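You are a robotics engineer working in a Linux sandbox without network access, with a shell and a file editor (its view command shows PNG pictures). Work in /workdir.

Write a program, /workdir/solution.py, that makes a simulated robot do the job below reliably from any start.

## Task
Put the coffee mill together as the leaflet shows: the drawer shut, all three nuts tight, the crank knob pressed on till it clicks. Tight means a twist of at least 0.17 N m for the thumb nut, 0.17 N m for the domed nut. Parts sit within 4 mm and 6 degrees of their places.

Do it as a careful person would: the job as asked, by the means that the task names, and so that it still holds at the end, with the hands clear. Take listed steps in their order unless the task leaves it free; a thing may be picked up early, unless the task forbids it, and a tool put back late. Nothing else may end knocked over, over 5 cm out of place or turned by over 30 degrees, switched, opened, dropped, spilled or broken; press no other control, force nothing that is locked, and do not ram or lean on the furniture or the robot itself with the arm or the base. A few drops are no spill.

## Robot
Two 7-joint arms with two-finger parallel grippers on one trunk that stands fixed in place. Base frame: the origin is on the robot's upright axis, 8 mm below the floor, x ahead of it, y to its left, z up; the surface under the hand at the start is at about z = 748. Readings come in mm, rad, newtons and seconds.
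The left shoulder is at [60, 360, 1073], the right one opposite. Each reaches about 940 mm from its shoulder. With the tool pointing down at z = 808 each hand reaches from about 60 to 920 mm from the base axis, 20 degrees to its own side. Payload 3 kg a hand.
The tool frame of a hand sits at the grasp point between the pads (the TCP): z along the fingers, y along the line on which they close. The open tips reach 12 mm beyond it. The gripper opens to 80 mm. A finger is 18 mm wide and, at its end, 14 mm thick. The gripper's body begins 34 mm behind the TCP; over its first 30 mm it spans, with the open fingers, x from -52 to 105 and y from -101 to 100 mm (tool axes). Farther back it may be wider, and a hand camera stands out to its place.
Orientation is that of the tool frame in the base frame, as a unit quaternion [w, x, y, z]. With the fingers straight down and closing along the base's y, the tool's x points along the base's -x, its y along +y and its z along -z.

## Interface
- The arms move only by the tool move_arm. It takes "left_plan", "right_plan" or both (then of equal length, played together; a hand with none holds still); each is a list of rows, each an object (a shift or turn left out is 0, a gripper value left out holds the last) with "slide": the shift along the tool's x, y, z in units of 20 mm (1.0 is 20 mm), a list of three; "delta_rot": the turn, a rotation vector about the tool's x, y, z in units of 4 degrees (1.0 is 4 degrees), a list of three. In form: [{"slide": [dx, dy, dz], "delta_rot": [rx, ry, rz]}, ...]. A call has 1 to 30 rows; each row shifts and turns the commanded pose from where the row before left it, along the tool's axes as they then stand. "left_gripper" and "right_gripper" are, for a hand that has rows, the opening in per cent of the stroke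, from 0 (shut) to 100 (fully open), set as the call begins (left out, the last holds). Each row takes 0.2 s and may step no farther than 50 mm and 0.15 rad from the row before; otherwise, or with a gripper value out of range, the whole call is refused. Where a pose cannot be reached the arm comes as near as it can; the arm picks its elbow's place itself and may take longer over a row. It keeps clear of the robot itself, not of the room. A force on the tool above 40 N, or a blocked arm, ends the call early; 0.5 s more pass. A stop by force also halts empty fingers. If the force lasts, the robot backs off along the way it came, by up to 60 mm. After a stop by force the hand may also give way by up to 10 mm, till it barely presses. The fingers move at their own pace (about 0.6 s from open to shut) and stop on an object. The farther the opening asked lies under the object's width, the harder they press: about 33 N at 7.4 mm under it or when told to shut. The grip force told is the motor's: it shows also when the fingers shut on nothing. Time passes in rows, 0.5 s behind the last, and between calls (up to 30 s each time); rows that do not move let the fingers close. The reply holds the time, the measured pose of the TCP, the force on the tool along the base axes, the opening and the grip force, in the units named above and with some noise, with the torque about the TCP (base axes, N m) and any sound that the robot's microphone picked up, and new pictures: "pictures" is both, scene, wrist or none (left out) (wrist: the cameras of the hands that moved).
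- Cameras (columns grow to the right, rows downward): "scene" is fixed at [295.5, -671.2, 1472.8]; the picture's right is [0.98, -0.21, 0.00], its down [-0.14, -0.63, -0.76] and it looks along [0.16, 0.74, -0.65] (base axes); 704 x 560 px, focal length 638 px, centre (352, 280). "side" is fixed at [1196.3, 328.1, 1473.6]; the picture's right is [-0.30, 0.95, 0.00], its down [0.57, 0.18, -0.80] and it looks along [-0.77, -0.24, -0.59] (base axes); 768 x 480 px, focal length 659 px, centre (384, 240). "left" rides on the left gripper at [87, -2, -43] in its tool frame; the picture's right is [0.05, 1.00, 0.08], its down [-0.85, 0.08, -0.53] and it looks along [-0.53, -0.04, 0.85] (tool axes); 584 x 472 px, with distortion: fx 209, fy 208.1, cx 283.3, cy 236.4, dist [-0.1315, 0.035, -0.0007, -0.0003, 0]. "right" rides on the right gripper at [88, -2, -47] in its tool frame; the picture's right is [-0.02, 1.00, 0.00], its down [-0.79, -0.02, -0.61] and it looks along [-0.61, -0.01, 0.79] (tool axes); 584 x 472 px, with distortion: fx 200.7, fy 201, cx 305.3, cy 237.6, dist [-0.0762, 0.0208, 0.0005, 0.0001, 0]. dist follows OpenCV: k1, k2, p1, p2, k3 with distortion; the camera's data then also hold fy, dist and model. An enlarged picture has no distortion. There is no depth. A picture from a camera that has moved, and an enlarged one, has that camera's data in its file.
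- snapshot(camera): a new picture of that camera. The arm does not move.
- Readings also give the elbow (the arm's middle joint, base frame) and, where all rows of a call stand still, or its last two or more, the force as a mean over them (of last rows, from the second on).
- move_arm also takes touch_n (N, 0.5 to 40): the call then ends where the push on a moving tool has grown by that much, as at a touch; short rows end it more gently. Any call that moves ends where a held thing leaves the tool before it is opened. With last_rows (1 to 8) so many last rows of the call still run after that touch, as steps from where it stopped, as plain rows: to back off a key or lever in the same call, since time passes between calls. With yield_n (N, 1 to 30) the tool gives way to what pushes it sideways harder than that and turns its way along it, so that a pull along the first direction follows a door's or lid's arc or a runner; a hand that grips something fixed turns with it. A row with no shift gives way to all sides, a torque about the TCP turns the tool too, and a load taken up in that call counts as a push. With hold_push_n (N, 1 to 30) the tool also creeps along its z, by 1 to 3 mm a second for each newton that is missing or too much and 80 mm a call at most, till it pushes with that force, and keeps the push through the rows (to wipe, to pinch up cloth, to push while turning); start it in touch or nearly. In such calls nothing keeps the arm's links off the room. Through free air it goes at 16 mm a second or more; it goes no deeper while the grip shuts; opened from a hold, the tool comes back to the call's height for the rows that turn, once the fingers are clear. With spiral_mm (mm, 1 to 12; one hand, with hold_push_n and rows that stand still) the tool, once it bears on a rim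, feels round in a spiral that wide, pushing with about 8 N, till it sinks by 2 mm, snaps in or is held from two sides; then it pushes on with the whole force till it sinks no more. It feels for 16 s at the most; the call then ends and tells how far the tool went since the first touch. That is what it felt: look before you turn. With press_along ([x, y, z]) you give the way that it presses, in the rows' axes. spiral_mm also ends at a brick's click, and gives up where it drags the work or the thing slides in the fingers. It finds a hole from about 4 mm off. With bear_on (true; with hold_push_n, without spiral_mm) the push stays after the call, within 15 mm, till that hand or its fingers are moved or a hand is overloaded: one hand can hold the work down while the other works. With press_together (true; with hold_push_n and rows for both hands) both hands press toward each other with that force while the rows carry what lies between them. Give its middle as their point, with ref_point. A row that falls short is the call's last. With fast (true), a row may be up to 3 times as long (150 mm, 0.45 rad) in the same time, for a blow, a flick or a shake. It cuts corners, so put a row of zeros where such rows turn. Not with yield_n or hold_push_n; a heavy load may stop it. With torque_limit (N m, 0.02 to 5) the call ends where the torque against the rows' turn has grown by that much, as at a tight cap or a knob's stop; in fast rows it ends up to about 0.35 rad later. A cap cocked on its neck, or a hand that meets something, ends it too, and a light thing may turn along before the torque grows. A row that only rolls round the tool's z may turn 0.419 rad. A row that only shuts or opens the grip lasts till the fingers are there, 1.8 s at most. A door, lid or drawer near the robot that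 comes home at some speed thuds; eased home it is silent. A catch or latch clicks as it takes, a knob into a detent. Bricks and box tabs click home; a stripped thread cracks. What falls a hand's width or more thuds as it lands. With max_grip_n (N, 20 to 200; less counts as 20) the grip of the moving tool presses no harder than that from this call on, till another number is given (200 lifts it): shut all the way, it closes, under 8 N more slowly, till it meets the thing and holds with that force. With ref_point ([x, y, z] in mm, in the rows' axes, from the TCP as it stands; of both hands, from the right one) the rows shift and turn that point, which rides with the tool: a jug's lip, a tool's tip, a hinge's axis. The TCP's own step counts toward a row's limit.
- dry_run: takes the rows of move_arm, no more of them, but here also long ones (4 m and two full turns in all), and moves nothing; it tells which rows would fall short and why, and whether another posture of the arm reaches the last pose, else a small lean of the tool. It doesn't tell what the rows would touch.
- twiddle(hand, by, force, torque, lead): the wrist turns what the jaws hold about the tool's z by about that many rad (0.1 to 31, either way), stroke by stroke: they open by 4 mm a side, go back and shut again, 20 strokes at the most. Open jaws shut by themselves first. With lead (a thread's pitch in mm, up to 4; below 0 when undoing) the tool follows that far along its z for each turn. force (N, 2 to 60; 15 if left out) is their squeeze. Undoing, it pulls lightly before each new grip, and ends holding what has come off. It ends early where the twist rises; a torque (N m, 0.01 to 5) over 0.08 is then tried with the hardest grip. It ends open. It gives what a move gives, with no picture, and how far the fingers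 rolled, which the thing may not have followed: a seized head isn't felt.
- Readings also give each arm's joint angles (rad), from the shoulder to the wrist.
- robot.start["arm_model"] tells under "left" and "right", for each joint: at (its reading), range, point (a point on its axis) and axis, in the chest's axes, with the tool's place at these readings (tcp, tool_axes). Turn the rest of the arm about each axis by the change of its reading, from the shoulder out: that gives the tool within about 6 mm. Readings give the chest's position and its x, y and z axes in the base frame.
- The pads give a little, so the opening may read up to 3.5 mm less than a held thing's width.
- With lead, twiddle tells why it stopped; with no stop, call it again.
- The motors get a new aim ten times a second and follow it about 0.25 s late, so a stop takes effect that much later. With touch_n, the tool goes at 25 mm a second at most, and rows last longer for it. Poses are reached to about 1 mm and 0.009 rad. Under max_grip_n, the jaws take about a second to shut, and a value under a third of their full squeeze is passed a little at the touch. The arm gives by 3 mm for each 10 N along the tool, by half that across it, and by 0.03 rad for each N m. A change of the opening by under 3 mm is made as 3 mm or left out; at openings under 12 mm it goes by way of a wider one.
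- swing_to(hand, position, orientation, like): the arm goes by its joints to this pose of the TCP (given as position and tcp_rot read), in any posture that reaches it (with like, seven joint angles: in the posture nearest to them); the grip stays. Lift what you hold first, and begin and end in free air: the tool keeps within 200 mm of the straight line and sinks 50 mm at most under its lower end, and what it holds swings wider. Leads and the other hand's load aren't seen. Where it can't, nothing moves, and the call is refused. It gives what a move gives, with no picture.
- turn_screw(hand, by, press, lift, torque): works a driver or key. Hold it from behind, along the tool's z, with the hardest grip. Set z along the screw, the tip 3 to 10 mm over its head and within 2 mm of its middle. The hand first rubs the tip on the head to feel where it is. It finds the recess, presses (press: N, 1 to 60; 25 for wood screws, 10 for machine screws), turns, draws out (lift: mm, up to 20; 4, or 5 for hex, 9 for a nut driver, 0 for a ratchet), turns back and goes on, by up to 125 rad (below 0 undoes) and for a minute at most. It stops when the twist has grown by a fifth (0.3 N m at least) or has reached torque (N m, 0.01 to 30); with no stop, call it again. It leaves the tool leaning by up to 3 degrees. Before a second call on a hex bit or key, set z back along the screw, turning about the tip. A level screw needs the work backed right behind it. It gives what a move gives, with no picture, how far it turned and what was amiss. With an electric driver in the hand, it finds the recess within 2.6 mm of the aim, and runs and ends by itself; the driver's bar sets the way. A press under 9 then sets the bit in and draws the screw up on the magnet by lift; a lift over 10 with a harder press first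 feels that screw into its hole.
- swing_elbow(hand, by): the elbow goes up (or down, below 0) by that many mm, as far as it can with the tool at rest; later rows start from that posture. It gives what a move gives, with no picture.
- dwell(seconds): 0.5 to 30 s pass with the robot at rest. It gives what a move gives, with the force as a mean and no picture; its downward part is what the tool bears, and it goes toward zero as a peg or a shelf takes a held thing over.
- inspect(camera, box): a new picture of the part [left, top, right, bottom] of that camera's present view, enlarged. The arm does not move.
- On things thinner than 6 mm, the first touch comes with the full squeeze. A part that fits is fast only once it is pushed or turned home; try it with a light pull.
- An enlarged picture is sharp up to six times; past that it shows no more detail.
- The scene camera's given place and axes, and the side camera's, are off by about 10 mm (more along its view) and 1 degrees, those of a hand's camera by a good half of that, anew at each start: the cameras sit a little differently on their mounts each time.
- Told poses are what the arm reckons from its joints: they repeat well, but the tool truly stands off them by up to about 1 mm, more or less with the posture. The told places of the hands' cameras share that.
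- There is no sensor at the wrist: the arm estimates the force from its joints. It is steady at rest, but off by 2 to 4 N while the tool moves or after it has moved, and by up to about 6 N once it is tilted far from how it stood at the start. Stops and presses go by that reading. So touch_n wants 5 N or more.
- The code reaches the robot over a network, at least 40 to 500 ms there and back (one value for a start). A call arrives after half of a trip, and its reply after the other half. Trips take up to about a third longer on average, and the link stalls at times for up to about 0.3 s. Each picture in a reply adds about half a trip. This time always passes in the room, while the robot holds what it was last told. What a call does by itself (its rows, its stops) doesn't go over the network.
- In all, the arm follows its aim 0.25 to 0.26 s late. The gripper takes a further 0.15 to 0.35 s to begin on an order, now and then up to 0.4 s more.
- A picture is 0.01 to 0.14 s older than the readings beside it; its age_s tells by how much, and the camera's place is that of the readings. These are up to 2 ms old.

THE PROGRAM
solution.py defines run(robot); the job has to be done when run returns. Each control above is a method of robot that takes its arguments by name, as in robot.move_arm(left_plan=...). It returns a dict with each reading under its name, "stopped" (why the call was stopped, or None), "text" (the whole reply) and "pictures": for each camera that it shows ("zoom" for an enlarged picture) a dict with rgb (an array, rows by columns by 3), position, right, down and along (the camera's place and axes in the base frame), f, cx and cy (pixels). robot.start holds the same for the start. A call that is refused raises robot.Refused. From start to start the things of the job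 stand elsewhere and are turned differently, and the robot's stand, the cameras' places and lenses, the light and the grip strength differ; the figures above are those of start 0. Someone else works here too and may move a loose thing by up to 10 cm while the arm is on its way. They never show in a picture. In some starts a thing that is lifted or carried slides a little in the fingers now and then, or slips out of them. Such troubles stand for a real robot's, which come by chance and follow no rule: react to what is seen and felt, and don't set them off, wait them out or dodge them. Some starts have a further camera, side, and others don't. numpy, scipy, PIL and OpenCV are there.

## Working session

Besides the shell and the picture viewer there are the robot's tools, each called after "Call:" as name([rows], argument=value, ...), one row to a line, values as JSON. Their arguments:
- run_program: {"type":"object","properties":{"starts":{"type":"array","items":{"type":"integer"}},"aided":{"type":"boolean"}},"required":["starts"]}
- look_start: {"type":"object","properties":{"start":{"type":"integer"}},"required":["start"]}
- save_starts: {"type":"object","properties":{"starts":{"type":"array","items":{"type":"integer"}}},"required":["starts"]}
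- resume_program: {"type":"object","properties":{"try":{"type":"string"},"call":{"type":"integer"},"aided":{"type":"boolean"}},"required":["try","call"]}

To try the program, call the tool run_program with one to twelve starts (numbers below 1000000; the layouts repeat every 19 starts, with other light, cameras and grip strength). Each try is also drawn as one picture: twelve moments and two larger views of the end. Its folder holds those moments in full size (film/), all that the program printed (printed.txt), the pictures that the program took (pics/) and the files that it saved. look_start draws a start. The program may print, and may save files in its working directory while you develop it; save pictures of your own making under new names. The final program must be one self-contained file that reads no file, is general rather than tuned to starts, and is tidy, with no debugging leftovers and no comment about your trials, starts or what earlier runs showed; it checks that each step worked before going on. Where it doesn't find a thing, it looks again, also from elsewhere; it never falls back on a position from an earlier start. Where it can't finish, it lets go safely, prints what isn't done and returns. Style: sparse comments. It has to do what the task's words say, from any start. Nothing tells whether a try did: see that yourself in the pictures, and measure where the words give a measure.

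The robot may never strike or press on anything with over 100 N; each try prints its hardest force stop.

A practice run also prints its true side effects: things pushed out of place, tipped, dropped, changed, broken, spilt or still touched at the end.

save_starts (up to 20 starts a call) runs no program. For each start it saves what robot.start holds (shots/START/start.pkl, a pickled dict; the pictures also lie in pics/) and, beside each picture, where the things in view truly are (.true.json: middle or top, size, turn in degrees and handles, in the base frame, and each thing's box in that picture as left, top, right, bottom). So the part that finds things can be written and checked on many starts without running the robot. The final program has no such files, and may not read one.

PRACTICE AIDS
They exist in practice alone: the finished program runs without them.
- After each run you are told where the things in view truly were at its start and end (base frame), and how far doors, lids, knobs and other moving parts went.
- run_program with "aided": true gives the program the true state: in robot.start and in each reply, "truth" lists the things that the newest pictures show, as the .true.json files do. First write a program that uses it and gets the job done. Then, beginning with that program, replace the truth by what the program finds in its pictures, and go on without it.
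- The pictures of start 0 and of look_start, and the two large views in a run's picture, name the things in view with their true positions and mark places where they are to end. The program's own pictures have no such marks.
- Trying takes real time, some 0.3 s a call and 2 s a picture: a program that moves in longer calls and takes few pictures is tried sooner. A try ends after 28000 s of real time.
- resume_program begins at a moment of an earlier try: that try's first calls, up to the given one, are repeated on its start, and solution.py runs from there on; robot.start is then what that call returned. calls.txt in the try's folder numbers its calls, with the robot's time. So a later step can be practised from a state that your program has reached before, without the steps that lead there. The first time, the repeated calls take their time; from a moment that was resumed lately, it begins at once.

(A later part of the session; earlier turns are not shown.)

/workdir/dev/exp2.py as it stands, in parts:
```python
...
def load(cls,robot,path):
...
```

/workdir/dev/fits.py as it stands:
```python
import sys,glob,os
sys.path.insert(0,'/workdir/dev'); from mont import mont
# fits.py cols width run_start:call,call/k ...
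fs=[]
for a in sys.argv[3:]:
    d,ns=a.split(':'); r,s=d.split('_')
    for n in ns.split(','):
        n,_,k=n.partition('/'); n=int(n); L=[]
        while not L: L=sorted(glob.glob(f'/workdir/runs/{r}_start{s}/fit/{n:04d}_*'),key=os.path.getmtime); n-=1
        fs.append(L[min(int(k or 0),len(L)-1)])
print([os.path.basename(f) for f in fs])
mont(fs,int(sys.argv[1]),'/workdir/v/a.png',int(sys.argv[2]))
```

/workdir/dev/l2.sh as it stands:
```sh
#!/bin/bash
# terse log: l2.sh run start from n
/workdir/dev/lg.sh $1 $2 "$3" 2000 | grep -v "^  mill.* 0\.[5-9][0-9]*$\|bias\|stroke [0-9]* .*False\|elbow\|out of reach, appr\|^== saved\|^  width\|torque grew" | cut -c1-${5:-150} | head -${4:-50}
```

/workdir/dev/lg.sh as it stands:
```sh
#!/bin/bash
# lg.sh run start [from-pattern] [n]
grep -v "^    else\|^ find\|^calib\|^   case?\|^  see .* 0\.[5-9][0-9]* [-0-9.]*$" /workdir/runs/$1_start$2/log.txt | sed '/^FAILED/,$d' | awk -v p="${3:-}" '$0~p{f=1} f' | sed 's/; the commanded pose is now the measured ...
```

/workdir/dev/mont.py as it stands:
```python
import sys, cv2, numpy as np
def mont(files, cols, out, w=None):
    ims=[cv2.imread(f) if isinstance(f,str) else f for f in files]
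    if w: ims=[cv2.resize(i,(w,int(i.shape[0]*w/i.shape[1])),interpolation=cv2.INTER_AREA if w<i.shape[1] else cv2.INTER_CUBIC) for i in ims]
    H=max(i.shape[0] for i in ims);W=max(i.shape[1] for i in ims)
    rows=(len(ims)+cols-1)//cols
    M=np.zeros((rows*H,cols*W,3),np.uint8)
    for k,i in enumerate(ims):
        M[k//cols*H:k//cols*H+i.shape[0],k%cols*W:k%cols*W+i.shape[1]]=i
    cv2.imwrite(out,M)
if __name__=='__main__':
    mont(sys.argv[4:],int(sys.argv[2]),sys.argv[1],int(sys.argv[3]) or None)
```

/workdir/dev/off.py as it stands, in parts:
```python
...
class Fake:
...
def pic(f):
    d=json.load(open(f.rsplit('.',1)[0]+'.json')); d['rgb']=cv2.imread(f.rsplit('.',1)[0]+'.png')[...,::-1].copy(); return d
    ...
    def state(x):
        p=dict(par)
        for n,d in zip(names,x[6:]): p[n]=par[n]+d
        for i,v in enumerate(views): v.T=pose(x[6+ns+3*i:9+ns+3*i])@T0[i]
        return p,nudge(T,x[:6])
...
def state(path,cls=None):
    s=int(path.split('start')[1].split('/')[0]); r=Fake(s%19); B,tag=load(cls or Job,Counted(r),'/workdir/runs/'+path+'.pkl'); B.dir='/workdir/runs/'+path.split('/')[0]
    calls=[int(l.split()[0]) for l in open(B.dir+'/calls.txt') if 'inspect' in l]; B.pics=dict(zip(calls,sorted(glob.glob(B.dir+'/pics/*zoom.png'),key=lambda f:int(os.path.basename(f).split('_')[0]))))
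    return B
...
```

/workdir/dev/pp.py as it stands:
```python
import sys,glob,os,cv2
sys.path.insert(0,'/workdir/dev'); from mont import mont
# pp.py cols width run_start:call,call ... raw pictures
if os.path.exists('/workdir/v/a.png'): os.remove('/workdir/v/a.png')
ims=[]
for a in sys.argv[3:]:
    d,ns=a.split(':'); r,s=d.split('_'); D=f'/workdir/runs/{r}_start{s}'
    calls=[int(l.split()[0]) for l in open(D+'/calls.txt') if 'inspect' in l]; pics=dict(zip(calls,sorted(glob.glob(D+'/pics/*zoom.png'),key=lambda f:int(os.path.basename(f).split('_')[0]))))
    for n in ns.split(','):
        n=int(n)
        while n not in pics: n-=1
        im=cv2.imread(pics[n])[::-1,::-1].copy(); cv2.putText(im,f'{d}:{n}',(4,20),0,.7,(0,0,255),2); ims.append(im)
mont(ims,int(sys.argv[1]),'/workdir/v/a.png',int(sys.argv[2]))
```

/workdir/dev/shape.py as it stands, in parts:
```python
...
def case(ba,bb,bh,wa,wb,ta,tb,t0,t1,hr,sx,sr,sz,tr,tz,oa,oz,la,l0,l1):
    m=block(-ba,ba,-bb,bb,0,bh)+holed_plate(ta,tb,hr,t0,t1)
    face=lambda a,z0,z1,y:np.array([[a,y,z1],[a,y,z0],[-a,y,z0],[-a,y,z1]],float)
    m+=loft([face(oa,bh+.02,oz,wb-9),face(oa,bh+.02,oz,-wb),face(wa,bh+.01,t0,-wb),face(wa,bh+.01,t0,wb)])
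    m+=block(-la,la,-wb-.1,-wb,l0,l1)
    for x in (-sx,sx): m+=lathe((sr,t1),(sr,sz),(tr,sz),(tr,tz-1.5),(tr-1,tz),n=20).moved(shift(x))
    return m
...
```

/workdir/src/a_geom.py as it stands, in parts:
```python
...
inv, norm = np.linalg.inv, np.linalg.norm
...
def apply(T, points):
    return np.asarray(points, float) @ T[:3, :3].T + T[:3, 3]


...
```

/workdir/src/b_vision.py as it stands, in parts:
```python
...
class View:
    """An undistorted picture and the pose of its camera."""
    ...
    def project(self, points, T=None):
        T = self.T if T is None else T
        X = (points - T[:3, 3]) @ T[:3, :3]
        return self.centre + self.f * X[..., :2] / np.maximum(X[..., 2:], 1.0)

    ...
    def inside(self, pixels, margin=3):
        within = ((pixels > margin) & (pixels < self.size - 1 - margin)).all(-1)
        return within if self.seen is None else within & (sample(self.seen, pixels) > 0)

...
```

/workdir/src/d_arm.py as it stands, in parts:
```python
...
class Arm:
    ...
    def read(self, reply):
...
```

Call:
run_program(starts=[32,33,34,35,36,41,45,47], aided=true)

```text
start 32: the program ran to its end; ended at 1747 s after 975 calls; force stops 0; side effects: none; picture: runs/035_start32/film.png
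truly, at the start (base frame, mm): mill case middle [672.0, 345.0, 823.0], turned -177.0 degrees; grounds drawer middle [365.0, 464.0, 766.0], turned -147.0 degrees; burr ring middle [707.0, 493.0, 758.0], turned 16.0 degrees; burr spindle middle [631.0, 134.0, 812.0], turned 27.0 degrees; bean hopper middle [421.0, 628.0, 766.0], turned 15.0 degrees; bridge bar middle [804.0, 105.0, 760.0], turned -85.0 degrees; half lid middle [566.0, -191.0, 754.0], turned -2.0 degrees; half lid middle [784.0, -36.0, 754.0], turned 159.0 degrees; spacer sleeve middle [513.0, 214.0, 749.0], turned -106.0 degrees; setting ring middle [531.0, 436.0, 746.0], turned -157.0 degrees; crank arm middle [506.0, -50.0, 755.0], turned -23.0 degrees; thumb nut middle [637.0, 232.0, 749.0], turned -69.0 degrees; thumb nut middle [453.0, -149.0, 749.0], turned -169.0 degrees; domed nut middle [427.0, 92.0, 752.0], turned -38.0 degrees; crank knob middle [479.0, 150.0, 756.0], turned -63.0 degrees
truly, at the end (base frame, mm): mill case middle [668.0, 337.0, 823.0], turned 165.0 degrees; grounds drawer middle [672.0, 357.0, 777.0], turned 165.0 degrees; burr ring middle [666.0, 337.0, 832.0], turned 46.0 degrees; burr spindle middle [667.0, 337.0, 865.0], turned 70.0 degrees; bean hopper middle [666.0, 337.0, 860.0], turned 16.0 degrees; bridge bar middle [667.0, 337.0, 888.0], turned -15.0 degrees; half lid middle [658.0, 307.0, 890.0], turned 165.0 degrees; half lid middle [673.0, 367.0, 890.0], turned -15.0 degrees; spacer sleeve middle [667.0, 337.0, 898.0], turned -88.0 degrees; setting ring middle [667.0, 337.0, 909.0], turned 163.0 degrees; crank arm middle [627.0, 347.0, 925.0], turned 166.0 degrees; thumb nut middle [724.0, 322.0, 898.0], turned -59.0 degrees; thumb nut middle [611.0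, 352.0, 898.0], turned -116.0 degrees; domed nut middle [667.0, 337.0, 933.0], turned 63.0 degrees; crank knob middle [585.0, 358.0, 940.0], turned -95.0 degrees

start 33: the program ran to its end; ended at 1755 s after 960 calls; force stops 0; side effects: none; picture: runs/035_start33/film.png
truly, at the start (base frame, mm): mill case middle [628.0, 105.0, 817.0], turned 39.0 degrees; grounds drawer middle [555.0, 347.0, 757.0], turned -12.0 degrees; burr ring middle [696.0, 363.0, 750.0], turned 96.0 degrees; burr spindle middle [380.0, 267.0, 806.0], turned -179.0 degrees; bean hopper middle [457.0, 124.0, 757.0], turned -93.0 degrees; bridge bar middle [682.0, -81.0, 750.0], turned -89.0 degrees; half lid middle [539.0, -244.0, 745.0], turned 164.0 degrees; half lid middle [877.0, -125.0, 745.0], turned -41.0 degrees; spacer sleeve middle [803.0, -31.0, 740.0], turned 61.0 degrees; setting ring middle [455.0, -18.0, 737.0], turned -144.0 degrees; crank arm middle [520.0, -103.0, 746.0], turned 102.0 degrees; thumb nut middle [442.0, -122.0, 740.0], turned 23.0 degrees; thumb nut middle [726.0, -237.0, 740.0], turned 69.0 degrees; domed nut middle [643.0, -333.0, 743.0], turned 55.0 degrees; crank knob middle [777.0, -336.0, 747.0], turned 62.0 degrees; parts rest middle [656.0, -82.0, 739.0], turned -89.0 degrees
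truly, at the end (base frame, mm): mill case middle [635.0, 126.0, 817.0], turned -82.0 degrees; grounds drawer middle [613.0, 123.0, 769.0], turned -82.0 degrees; burr ring middle [635.0, 126.0, 827.0], turned 70.0 degrees; burr spindle middle [635.0, 126.0, 862.0], turned -176.0 degrees; bean hopper middle [636.0, 126.0, 857.0], turned -95.0 degrees; bridge bar middle [636.0, 126.0, 886.0], turned -82.0 degrees; half lid middle [668.0, 131.0, 888.0], turned -82.0 degrees; half lid middle [603.0, 121.0, 888.0], turned 98.0 degrees; spacer sleeve middle [635.0, 126.0, 896.0], turned 47.0 degrees; setting ring middle [635.0, 126.0, 908.0], turned -173.0 degrees; crank arm middle [642.0, 83.0, 925.0], turned -81.0 degrees; thumb nut middle [644.0, 65.0, 896.0], turned -72.0 degrees; thumb nut middle [626.0, 187.0, 896.0], turned -1.0 degrees; domed nut middle [635.0, 126.0, 933.0], turned -155.0 degrees; crank knob middle [650.0, 38.0, 941.0], turned -85.0 degrees

start 34: the program ran to its end; ended at 792 s after 464 calls; force stops 0; side effects: wj mill drawer is still touched; picture: runs/035_start34/film.png
truly, at the start (base frame, mm): mill case middle [535.0, 180.0, 818.0], turned -66.0 degrees; grounds drawer middle [426.0, 335.0, 761.0], turned 79.0 degrees; burr ring middle [663.0, 472.0, 755.0], turned 140.0 degrees; burr spindle middle [665.0, 365.0, 807.0], turned 16.0 degrees; bean hopper middle [462.0, 465.0, 762.0], turned 102.0 degrees; bridge bar middle [637.0, 38.0, 756.0], turned -78.0 degrees; half lid middle [595.0, -167.0, 750.0], turned -124.0 degrees; half lid middle [448.0, -97.0, 750.0], turned 137.0 degrees; spacer sleeve middle [659.0, 210.0, 745.0], turned -33.0 degrees; setting ring middle [391.0, 86.0, 742.0], turned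 130.0 degrees; crank arm middle [736.0, -155.0, 751.0], turned -61.0 degrees; thumb nut middle [444.0, 117.0, 745.0], turned -115.0 degrees; thumb nut middle [481.0, 35.0, 745.0], turned -107.0 degrees; domed nut middle [707.0, -189.0, 748.0], turned 127.0 degrees; crank knob middle [348.0, -8.0, 752.0], turned -47.0 degrees; spindle holder middle [543.0, 389.0, 750.0], turned -46.0 degrees
truly, at the end (base frame, mm): mill case middle [454.0, 16.0, 818.0], turned -11.0 degrees; grounds drawer middle [478.0, 152.0, 772.0], turned 169.0 degrees; burr ring middle [663.0, 472.0, 755.0], turned 140.0 degrees; burr spindle middle [665.0, 365.0, 807.0], turned 16.0 degrees; bean hopper middle [842.0, -79.0, 762.0], turned -79.0 degrees; bridge bar middle [637.0, 38.0, 756.0], turned -78.0 degrees; half lid middle [595.0, -167.0, 750.0], turned -124.0 degrees; half lid middle [448.0, -97.0, 750.0], turned 137.0 degrees; spacer sleeve middle [659.0, 210.0, 745.0], turned -33.0 degrees; setting ring middle [364.0, 27.0, 742.0], turned 110.0 degrees; crank arm middle [736.0, -155.0, 751.0], turned -61.0 degrees; thumb nut middle [512.0, -73.0, 745.0], turned -75.0 degrees; thumb nut middle [462.0, -63.0, 745.0], turned -119.0 degrees; domed nut middle [707.0, -189.0, 748.0], turned 127.0 degrees; crank knob middle [348.0, -8.0, 752.0], turned -47.0 degrees; parts rest middle [611.0, 33.0, 746.0], turned -78.0 degrees

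start 35: the program ran to its end; ended at 561 s after 292 calls; force stops 0; side effects: none; picture: runs/035_start35/film.png
truly, at the start (base frame, mm): mill case middle [620.0, 184.0, 817.0], turned -76.0 degrees; grounds drawer middle [474.0, 303.0, 758.0], turned -95.0 degrees; burr ring middle [684.0, 497.0, 751.0], turned 104.0 degrees; burr spindle middle [495.0, 168.0, 805.0], turned 82.0 degrees; bean hopper middle [549.0, 481.0, 759.0], turned 118.0 degrees; bridge bar middle [672.0, -37.0, 752.0], turned -50.0 degrees; half lid middle [512.0, -148.0, 747.0], turned -166.0 degrees; half lid middle [615.0, -210.0, 747.0], turned -12.0 degrees; spacer sleeve middle [618.0, 299.0, 741.0], turned 168.0 degrees; setting ring middle [788.0, -116.0, 739.0], turned 152.0 degrees; crank arm middle [473.0, 20.0, 747.0], turned 96.0 degrees; thumb nut middle [522.0, 28.0, 741.0], turned -145.0 degrees; thumb nut middle [405.0, 191.0, 741.0], turned 177.0 degrees; domed nut middle [499.0, 79.0, 744.0], turned -121.0 degrees; crank knob middle [659.0, 76.0, 749.0], turned 12.0 degrees; spindle holder middle [618.0, 374.0, 746.0], turned 122.0 degrees
truly, at the end (base frame, mm): mill case middle [846.0, 281.0, 817.0], turned -78.0 degrees; grounds drawer middle [772.0, 264.0, 769.0], turned -76.0 degrees; burr ring middle [684.0, 497.0, 751.0], turned 104.0 degrees; burr spindle middle [538.0, -56.0, 805.0], turned 90.0 degrees; bean hopper middle [549.0, 481.0, 759.0], turned 118.0 degrees; bridge bar middle [672.0, -37.0, 752.0], turned -50.0 degrees; half lid middle [512.0, -148.0, 747.0], turned -166.0 degrees; half lid middle [615.0, -210.0, 747.0], turned -12.0 degrees; spacer sleeve middle [618.0, 299.0, 741.0], turned 168.0 degrees; setting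 ring middle [788.0, -116.0, 739.0], turned 152.0 degrees; crank arm middle [710.0, -163.0, 747.0], turned 150.0 degrees; thumb nut middle [522.0, 28.0, 741.0], turned -145.0 degrees; thumb nut middle [405.0, 191.0, 741.0], turned 177.0 degrees; domed nut middle [516.0, 388.0, 744.0], turned 140.0 degrees; crank knob middle [661.0, 69.0, 749.0], turned -51.0 degrees; leaflet middle [1019.0, 272.0, 873.0], turned -78.0 degrees

start 36: the program ran to its end; ended at 46 s after 49 calls; force stops 0; side effects: none; picture: runs/035_start36/film.png
truly, at the start (base frame, mm): mill case middle [483.0, 63.0, 832.0], turned -108.0 degrees; grounds drawer middle [479.0, 256.0, 772.0], turned 148.0 degrees; burr ring middle [595.0, 352.0, 765.0], turned 69.0 degrees; burr spindle middle [768.0, 278.0, 821.0], turned -161.0 degrees; bean hopper middle [457.0, 473.0, 773.0], turned -130.0 degrees; bridge bar middle [597.0, -126.0, 766.0], turned 76.0 degrees; half lid middle [531.0, -330.0, 761.0], turned 162.0 degrees; half lid middle [316.0, -184.0, 761.0], turned -15.0 degrees; spacer sleeve middle [350.0, 165.0, 755.0], turned -166.0 degrees; setting ring middle [397.0, -91.0, 752.0], turned 116.0 degrees; crank arm middle [654.0, 12.0, 761.0], turned -104.0 degrees; thumb nut middle [459.0, -239.0, 755.0], turned 61.0 degrees; thumb nut middle [419.0, -195.0, 755.0], turned -80.0 degrees; domed nut middle [682.0, -153.0, 758.0], turned 21.0 degrees; crank knob middle [356.0, -275.0, 763.0], turned 115.0 degrees; parts rest middle [557.0, -132.0, 755.0], turned -114.0 degrees
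truly, at the end (base frame, mm): mill case middle [483.0, 63.0, 832.0], turned -108.0 degrees; grounds drawer middle [479.0, 256.0, 772.0], turned 148.0 degrees; burr ring middle [595.0, 352.0, 765.0], turned 69.0 degrees; burr spindle middle [768.0, 278.0, 821.0], turned -161.0 degrees; bean hopper middle [457.0, 473.0, 773.0], turned -130.0 degrees; bridge bar middle [597.0, -126.0, 766.0], turned 76.0 degrees; half lid middle [531.0, -330.0, 761.0], turned 162.0 degrees; half lid middle [316.0, -184.0, 761.0], turned -15.0 degrees; spacer sleeve middle [350.0, 165.0, 755.0], turned -166.0 degrees; setting ring middle [397.0, -91.0, 752.0], turned 116.0 degrees; crank arm middle [654.0, 12.0, 761.0], turned -104.0 degrees; thumb nut middle [459.0, -239.0, 755.0], turned 61.0 degrees; thumb nut middle [419.0, -195.0, 755.0], turned -80.0 degrees; domed nut middle [682.0, -153.0, 758.0], turned 21.0 degrees; crank knob middle [356.0, -275.0, 763.0], turned 115.0 degrees; spindle holder middle [644.0, 266.0, 760.0], turned -134.0 degrees

start 41: the program ran to its end; ended at 574 s after 318 calls; force stops 0; side effects: wj mill drawer is still touched; picture: runs/035_start41/film.png
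truly, at the start (base frame, mm): mill case middle [460.0, 325.0, 813.0], turned -102.0 degrees; grounds drawer middle [272.0, 669.0, 756.0], turned 169.0 degrees; burr ring middle [613.0, 344.0, 749.0], turned -152.0 degrees; burr spindle middle [615.0, 576.0, 802.0], turned 170.0 degrees; bean hopper middle [345.0, 489.0, 756.0], turned 49.0 degrees; bridge bar middle [607.0, 143.0, 750.0], turned -83.0 degrees; half lid middle [423.0, -77.0, 745.0], turned 4.0 degrees; half lid middle [552.0, -156.0, 745.0], turned -99.0 degrees; spacer sleeve middle [733.0, 41.0, 739.0], turned -136.0 degrees; setting ring middle [486.0, 189.0, 737.0], turned 119.0 degrees; crank arm middle [327.0, 319.0, 745.0], turned 60.0 degrees; thumb nut middle [639.0, -32.0, 739.0], turned -95.0 degrees; thumb nut middle [678.0, 218.0, 739.0], turned 165.0 degrees; domed nut middle [357.0, 69.0, 742.0], turned 177.0 degrees; crank knob middle [550.0, 0.0, 747.0], turned -4.0 degrees; spindle holder middle [559.0, 531.0, 744.0], turned -48.0 degrees
truly, at the end (base frame, mm): mill case middle [518.0, 474.0, 813.0], turned 153.0 degrees; grounds drawer middle [457.0, 346.0, 858.0], turned -26.0 degrees; burr ring middle [613.0, 344.0, 749.0], turned -152.0 degrees; burr spindle middle [616.0, 577.0, 802.0], turned 169.0 degrees; bean hopper middle [345.0, 489.0, 756.0], turned 49.0 degrees; bridge bar middle [607.0, 143.0, 750.0], turned -83.0 degrees; half lid middle [423.0, -77.0, 745.0], turned 4.0 degrees; half lid middle [552.0, -156.0, 745.0], turned -99.0 degrees; spacer sleeve middle [733.0, 41.0, 739.0], turned -136.0 degrees; setting ring middle [486.0, 189.0, 737.0], turned 119.0 degrees; crank arm middle [327.0, 319.0, 745.0], turned 60.0 degrees; thumb nut middle [639.0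, -32.0, 739.0], turned -95.0 degrees; thumb nut middle [678.0, 218.0, 739.0], turned 165.0 degrees; domed nut middle [357.0, 69.0, 742.0], turned 177.0 degrees; crank knob middle [550.0, 0.0, 747.0], turned -4.0 degrees; spindle holder middle [566.0, 556.0, 744.0], turned -27.0 degrees

start 45: the program ran to its end; ended at 394 s after 226 calls; force stops 0; side effects: wj mill leaflet on the floor; picture: runs/035_start45/film.png
truly, at the start (base frame, mm): mill case middle [615.0, 68.0, 816.0], turned 161.0 degrees; grounds drawer middle [403.0, 169.0, 759.0], turned 65.0 degrees; burr ring middle [730.0, 357.0, 752.0], turned -26.0 degrees; burr spindle middle [648.0, 384.0, 805.0], turned 67.0 degrees; bean hopper middle [366.0, 326.0, 759.0], turned -172.0 degrees; bridge bar middle [645.0, -126.0, 753.0], turned -94.0 degrees; half lid middle [615.0, -312.0, 748.0], turned -156.0 degrees; half lid middle [526.0, -354.0, 748.0], turned -109.0 degrees; spacer sleeve middle [341.0, -16.0, 742.0], turned 109.0 degrees; setting ring middle [437.0, -51.0, 740.0], turned -75.0 degrees; crank arm middle [354.0, -338.0, 748.0], turned 123.0 degrees; thumb nut middle [714.0, -188.0, 742.0], turned 5.0 degrees; thumb nut middle [381.0, -327.0, 742.0], turned 94.0 degrees; domed nut middle [526.0, 133.0, 745.0], turned 178.0 degrees; crank knob middle [443.0, -225.0, 750.0], turned -95.0 degrees; spindle holder middle [564.0, 234.0, 747.0], turned -126.0 degrees
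truly, at the end (base frame, mm): mill case middle [910.0, 87.0, 816.0], turned -99.0 degrees; grounds drawer middle [837.0, 98.0, 770.0], turned -97.0 degrees; burr ring middle [730.0, 357.0, 752.0], turned -26.0 degrees; burr spindle middle [648.0, 384.0, 805.0], turned 67.0 degrees; bean hopper middle [366.0, 326.0, 759.0], turned -172.0 degrees; bridge bar middle [645.0, -126.0, 753.0], turned -94.0 degrees; half lid middle [615.0, -312.0, 748.0], turned -156.0 degrees; half lid middle [526.0, -354.0, 748.0], turned -109.0 degrees; spacer sleeve middle [341.0, -16.0, 742.0], turned 109.0 degrees; setting ring middle [437.0, -51.0, 740.0], turned -75.0 degrees; crank arm middle [354.0, -338.0, 748.0], turned 123.0 degrees; thumb nut middle [714.0, -188.0, 742.0], turned 5.0 degrees; thumb nut middle [381.0, -327.0, 742.0], turned 94.0 degrees; domed nut middle [526.0, 133.0, 745.0], turned 178.0 degrees; crank knob middle [443.0, -225.0, 750.0], turned -95.0 degrees; spindle holder middle [564.0, 234.0, 747.0], turned -126.0 degrees

start 47: the program ran to its end; ended at 529 s after 307 calls; force stops 1, the hardest at 40 N; side effects: none; picture: runs/035_start47/film.png
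truly, at the start (base frame, mm): 
truly, at the end (base frame, mm):
```

```bash
cd /workdir; for s in 32 33 34 35 41 45 47; do echo "== $s"; grep -h "drawer in\|over drawer\|pushed\|trying again" runs/035_start$s/log.txt | cut -c1-125 | head -9; done; echo == 36; head -12 runs/035_start36/log.txt | cut -c1-200
```

```text
== 32
the drawer is not where it was; trying again
  drawer in 14.5 [4.2 1.9 0.6]
  over drawer [  0.12 -97.85  10.57] yaw -0.6 tilt 1.4 [0.4, 0.31] T: d[2.02 8.18 0.49] yaw -0 tilt 1
  pushed [-0.56  0.54 -3.22] yaw 0.2 tilt 0.3 [2.8 8.4 1.4]
  over drawer [  0.48 -56.7   11.11] yaw -0.1 tilt 0.4 [0.03, 0.72, 0.52, 0.52, 0.29, 0.2, 0.14, 0.07, 0.06, 0.05] 
the setting ring lies otherwise than it seemed to; trying again
the crank is not in its place; trying again
the left arm stopped: stopped in row 8 (left hand): the held thing left the tool; the commanded pose is now the measured one;
== 33
  drawer in 13.9 [-4.7 -0.4  0.9]
  over drawer [  -0.06 -118.92   11.79] yaw -0.6 tilt 2.5 [0.45, 0.35] T: d[ 0.76 -0.68 -2.19] yaw -0 tilt 4
  pushed [-0.37  0.05 -1.02] yaw -0.4 tilt 0.2 [-12.   -1.1   3. ]
  over drawer [  0.17 -59.92  12.25] yaw 0.1 tilt 0.4 [0.03, 0.72, 0.5, 0.51, 0.37, 0.24, 0.2, 0.11, 0.1, 0.08, 0.06, 0.04, 0
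the ring did not go in; trying again
the ring has turned in the fingers; trying again
the left arm stopped: stopped in row 17 (left hand): the held thing left the tool; the commanded pose is now the measured one
the right arm stopped: stopped in row 4 (right hand): the held thing left the tool; the commanded pose is now the measured on
the left arm stopped: stopped in row 6 (left hand): the held thing left the tool; the commanded pose is now the measured one;
== 34
  drawer in -1.4 [ 0.7  6.3 -1.9]
  drawer in -2.1 [-1.   7.4 -1.5]
  drawer in -0.7 [ 0.9  5.9 -1.4]
the drawer did not go in; trying again
  drawer in -1.7 [-0.2  8.  -0.5]
  drawer in -2.9 [ 0.4 -0.6 -1.7]
  drawer in -1.0 [-1.2  6.9  1.9]
the drawer did not go in; trying again
  drawer in -1.4 [-0.9  9.5  0.6]
== 35
  drawer in 14.0 [-0.6 -1.  -0.8]
  over drawer [   1.8  -102.09   10.22] yaw 1.1 tilt 4.9 [0.38, 0.34] T: d[-7.25 -3.82 -1.14] yaw 2 tilt 4
  pushed [-0.73 -0.21 -1.32] yaw -0.1 tilt 0.4 [-4.8 -0.9  1.1]
the mill is not where it was; trying again
  pushed [-7.1  -0.56 -8.17] yaw 0.2 tilt 0.4 [ 0.3 -0.3  2.3]
the mill is not where it was; trying again
  pushed [-1.52  0.43 -0.74] yaw -0.2 tilt 0.1 [-5.6 -3.4 -0.1]
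the mill is not where it was; trying again
  pushed [-0.88  0.48 -0.56] yaw 0.1 tilt 0.1 [-8.3  0.2 -1.1]
== 41
  drawer in -7.0 [-0.4  1.8  0.4]
  drawer in -5.2 [-0.4  1.2  1.7]
  drawer in -0.5 [-4.7 -5.6  4. ]
the drawer did not go in; trying again
  drawer in -1.1 [-2.7 -3.8  1.3]
  drawer in -0.3 [-2.4 -3.9  1.4]
  drawer in -0.4 [-3.3 -4.6  2. ]
the drawer did not go in; trying again
the drawer has turned in the fingers; trying again
== 45
  drawer in 13.5 [ 0.3 -0.1 -0.3]
  over drawer [  -1.79 -101.45    9.91] yaw -1.5 tilt 4.0 [0.41, 0.29] T: d[-8.63 -1.55 -0.56] yaw -1 tilt 4
  pushed [ 0.13 -1.26 -1.96] yaw 0.1 tilt 0.3 [-6.5 -3.5  1. ]
the mill is not where it was; trying again
  pushed [-0.57  2.18 -0.93] yaw -0.0 tilt 0.3 [-7.4 -2.6 -2.5]
the mill is not where it was; trying again
  pushed [-1.02 -0.26 -0.19] yaw 0.0 tilt 0.3 [-8.9 -1.  -0.3]
the mill is not where it was; trying again
  pushed [ 0.2  -0.02  0.88] yaw 0.1 tilt 0.0 [-6.7  1.1 -1.3]
== 47
  drawer in 15.2 [0.3 0.9 0.2]
  over drawer [  1.87 -60.59   8.56] yaw 2.1 tilt 1.4 [0.24, 0.35] 
  pushed [-23.84  -0.99 -38.26] yaw 0.1 tilt 0.2 [-2.  -0.3  1.5]
  over drawer [  1.84 -60.47   9.26] yaw 0.3 tilt 2.1 [0.25, 0.15] 
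the drawer is not shut; trying again
  pushed [-23.36  -0.17 -37.91] yaw 0.1 tilt 0.1 [-1.6  1.3  3.8]
  over drawer [  2.18 -61.1    8.8 ] yaw 0.4 tilt 3.2 [0.25, 0.17] 
the drawer is not shut; trying again
  pushed [-22.8   -1.23 -37.84] yaw 0.4 tilt 0.1 [-1.8  2.2  2. ]
== 36
   case? 0.64 0.29 [ 777.67 -184.21]
   case? 0.64 0.3 [ 778.21 -192.57]
   case? 0.73 0.4 [477.86  65.86]
   case? 0.65 0.39 [476.14  69.15]
   case? 0.61 0.31 [490.39 224.52]
   case? 0.59 0.24 [492.98 221.16]
   case? 0.66 0.35 [ 777.7  -180.84]
   case? 0.65 0.29 [ 821.57 -187.51]
   case? 0.62 0.35 [473.21  69.3 ]
   case? 0.6 0.27 [814.52  13.33]
   case? 0.64 0.32 [491.29 225.92]
   case? 0.63 0.34 [481.13 218.93]
```

```bash
cd /workdir; grep "^front" runs/03[3-5]*/log.txt | sed 's/runs.//; s/.log.txt:front//' | awk '{printf "%s %s; ", $1,$2}'; for s in 34 41 32; do grep -A1 "^front" runs/035_start$s/log.txt | tr '\n' ' '; echo; done; f(){ grep -m1 "saved.*survey" runs/$1_start$2/log.txt | awk '{print $3}'; }; python3 dev/pp.py 3 460 035_34:$(f 035 34) 035_41:$(f 035 41) 035_35:$(f 035 35) 035_32:$(f 035 32) 035_33:$(f 035 33) 035_45:$(f 035 45)
```

```text
034_start22 0.99; 034_start23 0.98; 034_start24 0.98; 034_start26 0.94; 034_start28 1.94; 034_start30 1.79; 034_start31 1.82; 034_start44 0.97; 035_start32 1.93; 035_start33 0.93; 035_start34 1.03; 035_start35 1.61; 035_start41 0.99; 035_start45 0.89; 035_start47 1.98; front 1.03 [ -76.9  -112.06  292.83] == saved 69 survey t=109 n=69 
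front 0.99 [ 99.26 -73.61 304.15] == saved 72 survey t=119 n=72 
front 1.93 [  65.   -187.4   296.45] == saved 68 survey t=101 n=68 
```

View /workdir/v/a.png

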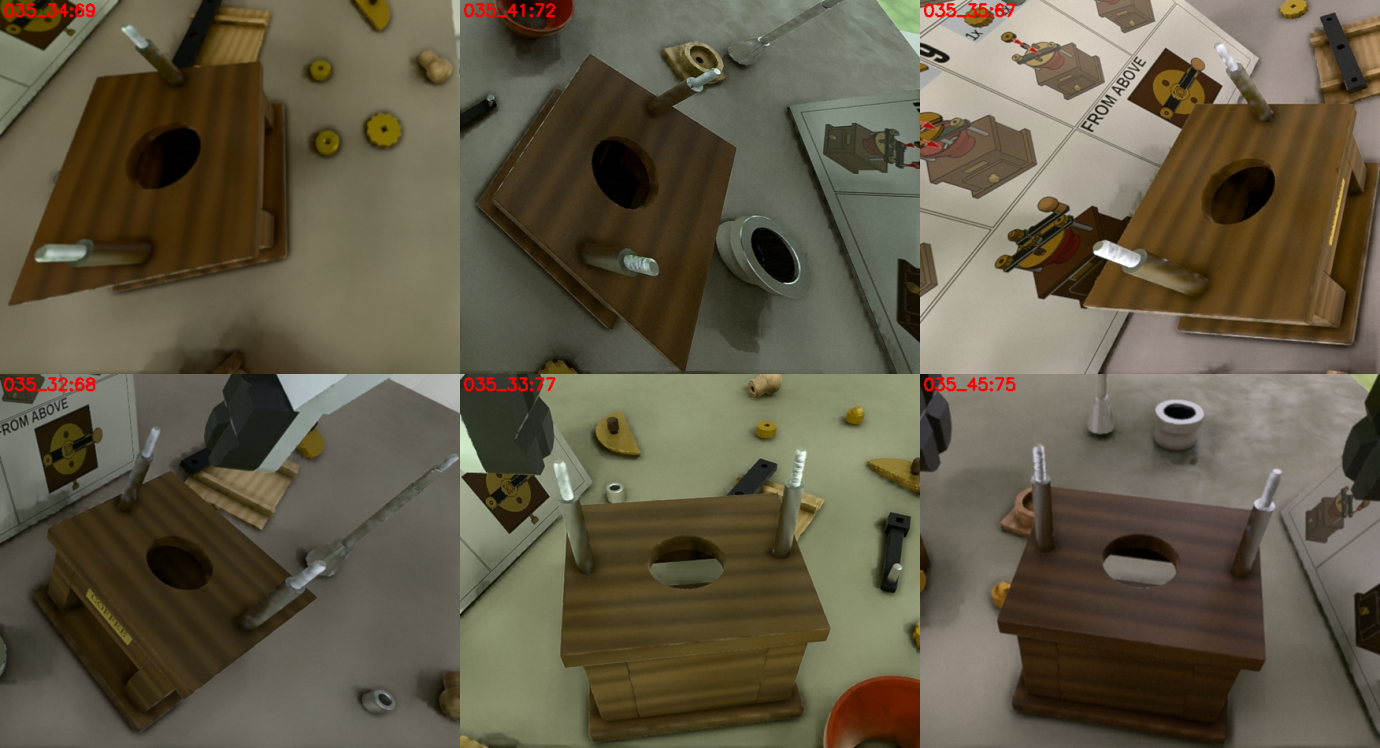

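```bash
cd /workdir; cat > /tmp/a.py <<'E'
exec(open('/workdir/dev/off.py').read())
B=state('035_start35/state_67'); c=[]
for n,f in B.pics.items():
    d=json.load(open(f[:-3]+'json')); e=apply(inv(B.case.T),np.array(d['position']))
    if n<=67 and norm(e[:2])<140:
        v=View(pic(f),[]); u=v.project(apply(B.case.T,[0,0,95]))
        if v.inside(u): c.append((norm(e[:2])/e[2],n,v,u,e))
ims=[]
for _,n,v,u,e in sorted(c,key=lambda c:c[0])[:3]:
    r=int(40*pic(B.pics[n])['f']/(e[2]-95)); im=cv2.getRectSubPix(v.rgb[...,::-1].copy(),(2*r,2*r),tuple(map(float,u))); print(n,e)
    ims.append(cv2.resize((255*np.clip(im/90.,0,1)**.6).astype(np.uint8),(360,360),interpolation=cv2.INTER_CUBIC))
mont(ims,3,'/workdir/v/a.png',360)
E
python3 /tmp/a.py; dev/l2.sh 035 35 "take drawer" 14; dev/l2.sh 035 33 "take drawer" 8
```

```text
50 [-51.3  -71.46 461.43]
51 [-51.3  -71.46 461.43]
52 [-51.3  -71.46 461.43]
take drawer right 6.4 lean 28 open 14 t=295 n=146
  inhand [ 0.2  -0.08  0.71] yaw -0.2 tilt 0.5 0.65 3.5 vs grip [ 0.24 -0.38 -0.53] yaw 0.6 tilt 0.5
  inhand [ 0.06 -0.1  -0.07] yaw -0.0 tilt 0.1 0.65 3.5 vs grip [ 0.43 -0.46 -0.56] yaw 0.6 tilt 0.6
  drawer in 14.0 [-0.6 -1.  -0.8]
  over drawer [  1.8  -102.09  10.22] yaw 1.1 tilt 4.9 [0.38, 0.34] T: d[-7.25 -3.82 -1.14] yaw 2 tilt 4
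 mounted drawer [44.6  2.34  4.91] t=357 n=175
  pushed [-0.73 -0.21 -1.32] yaw -0.1 tilt 0.4 [-4.8 -0.9  1.1]
  mill [-1.54  3.42  0.46] yaw 0.0 tilt 0.0 0.14
the mill is not where it was; trying again
!! TROUBLE t=388 n=188 shut>look_over>sight_mill
  pushed [-7.1  -0.56 -8.17] yaw 0.2 tilt 0.4 [ 0.3 -0.3  2.3]
  mill [-0.31 -4.52  0.11] yaw 0.5 tilt 0.0 0.11
the mill is not where it was; trying again
!! TROUBLE t=426 n=209 shut>look_over>sight_mill
take drawer right 8.7 lean 28 open 7 t=248 n=122
  see drawer [546.24 310.97 732.56] yaw -12.4 tilt 0.0 0.35 0.0
  inhand [-0.31 -0.81  0.82] yaw -0.4 tilt 0.1 0.62 3.4 vs grip [ 0.15  0.23 -0.81] yaw 0.1 tilt 0.5
  inhand [-0.09  0.02 -0.16] yaw -0.1 tilt 0.2 0.62 3.4 vs grip [ 0.09  0.35 -0.49] yaw 0.1 tilt 0.4
  drawer in 13.9 [-4.7 -0.4  0.9]
  over drawer [  -0.06 -118.92  11.79] yaw -0.6 tilt 2.5 [0.45, 0.35] T: d[ 0.76 -0.68 -2.19] yaw -0 tilt 4
 mounted drawer [59.49  0.33  2.47] t=311 n=154
  pushed [-0.37  0.05 -1.02] yaw -0.4 tilt 0.2 [-12.  -1.1  3. ]
```

View /workdir/v/a.png

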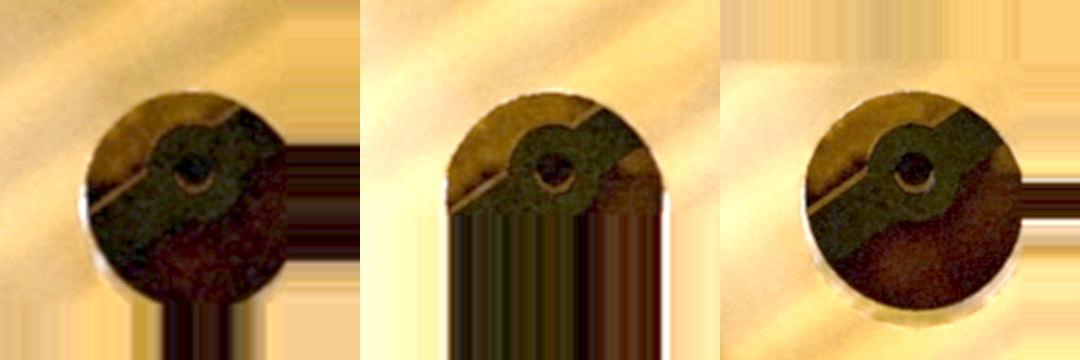

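```bash
cd /workdir; for s in 35 33 32 47; do grep -A5 -m1 "drawer in" runs/035_start$s/log.txt | cut -c1-210; done;  python3 dev/fits.py 3 460 035_35:175/0,175/1 035_32:$(grep -m1 "mounted drawer" runs/035_start32/log.txt | sed 's/.*n=//')/1
```

```text
  drawer in 14.0 [-0.6 -1.  -0.8]
  mill [-1.51  9.97  0.26] yaw -0.4 tilt 0.0 0.65
  over drawer [   1.8  -102.09   10.22] yaw 1.1 tilt 4.9 [0.38, 0.34] T: d[-7.25 -3.82 -1.14] yaw 2 tilt 4
 mounted drawer [44.6   2.34  4.91] t=357 n=175
== saved 175 (14, 2) t=357 n=175
   > 364.7 right right hand out of reach, approached as far as the arm can: row 1
  drawer in 13.9 [-4.7 -0.4  0.9]
  mill [0.21 1.   0.87] yaw -0.1 tilt 0.0 0.66
  over drawer [  -0.06 -118.92   11.79] yaw -0.6 tilt 2.5 [0.45, 0.35] T: d[ 0.76 -0.68 -2.19] yaw -0 tilt 4
 mounted drawer [59.49  0.33  2.47] t=311 n=154
== saved 154 (14, 2) t=311 n=154
  mill [ 0.47  0.61 -1.09] yaw -0.1 tilt 0.0 0.63
  drawer in 14.5 [4.2 1.9 0.6]
  mill [ 1.89  7.48 -0.  ] yaw -0.8 tilt 0.0 0.63
  over drawer [  0.12 -97.85  10.57] yaw -0.6 tilt 1.4 [0.4, 0.31] T: d[2.02 8.18 0.49] yaw -0 tilt 1
 mounted drawer [41.62  0.9   1.4 ] t=303 n=169
== saved 169 (14, 2) t=303 n=169
  mill [-0.19  0.16  0.38] yaw 0.0 tilt 0.0 0.56
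  drawer in 15.2 [0.3 0.9 0.2]
  mill [-4.22 12.34  0.38] yaw -0.4 tilt 0.0 0.64
  over drawer [  1.87 -60.59   8.56] yaw 2.1 tilt 1.4 [0.24, 0.35] 
 mounted drawer [2.55 3.77 1.45] t=282 n=136
== saved 136 (14, 2) t=282 n=136
   > 291.1 left left hand out of reach, approached as far as the arm can: row 1
['0175_45.jpg', '0175_46.jpg', '0169_66.jpg']
```

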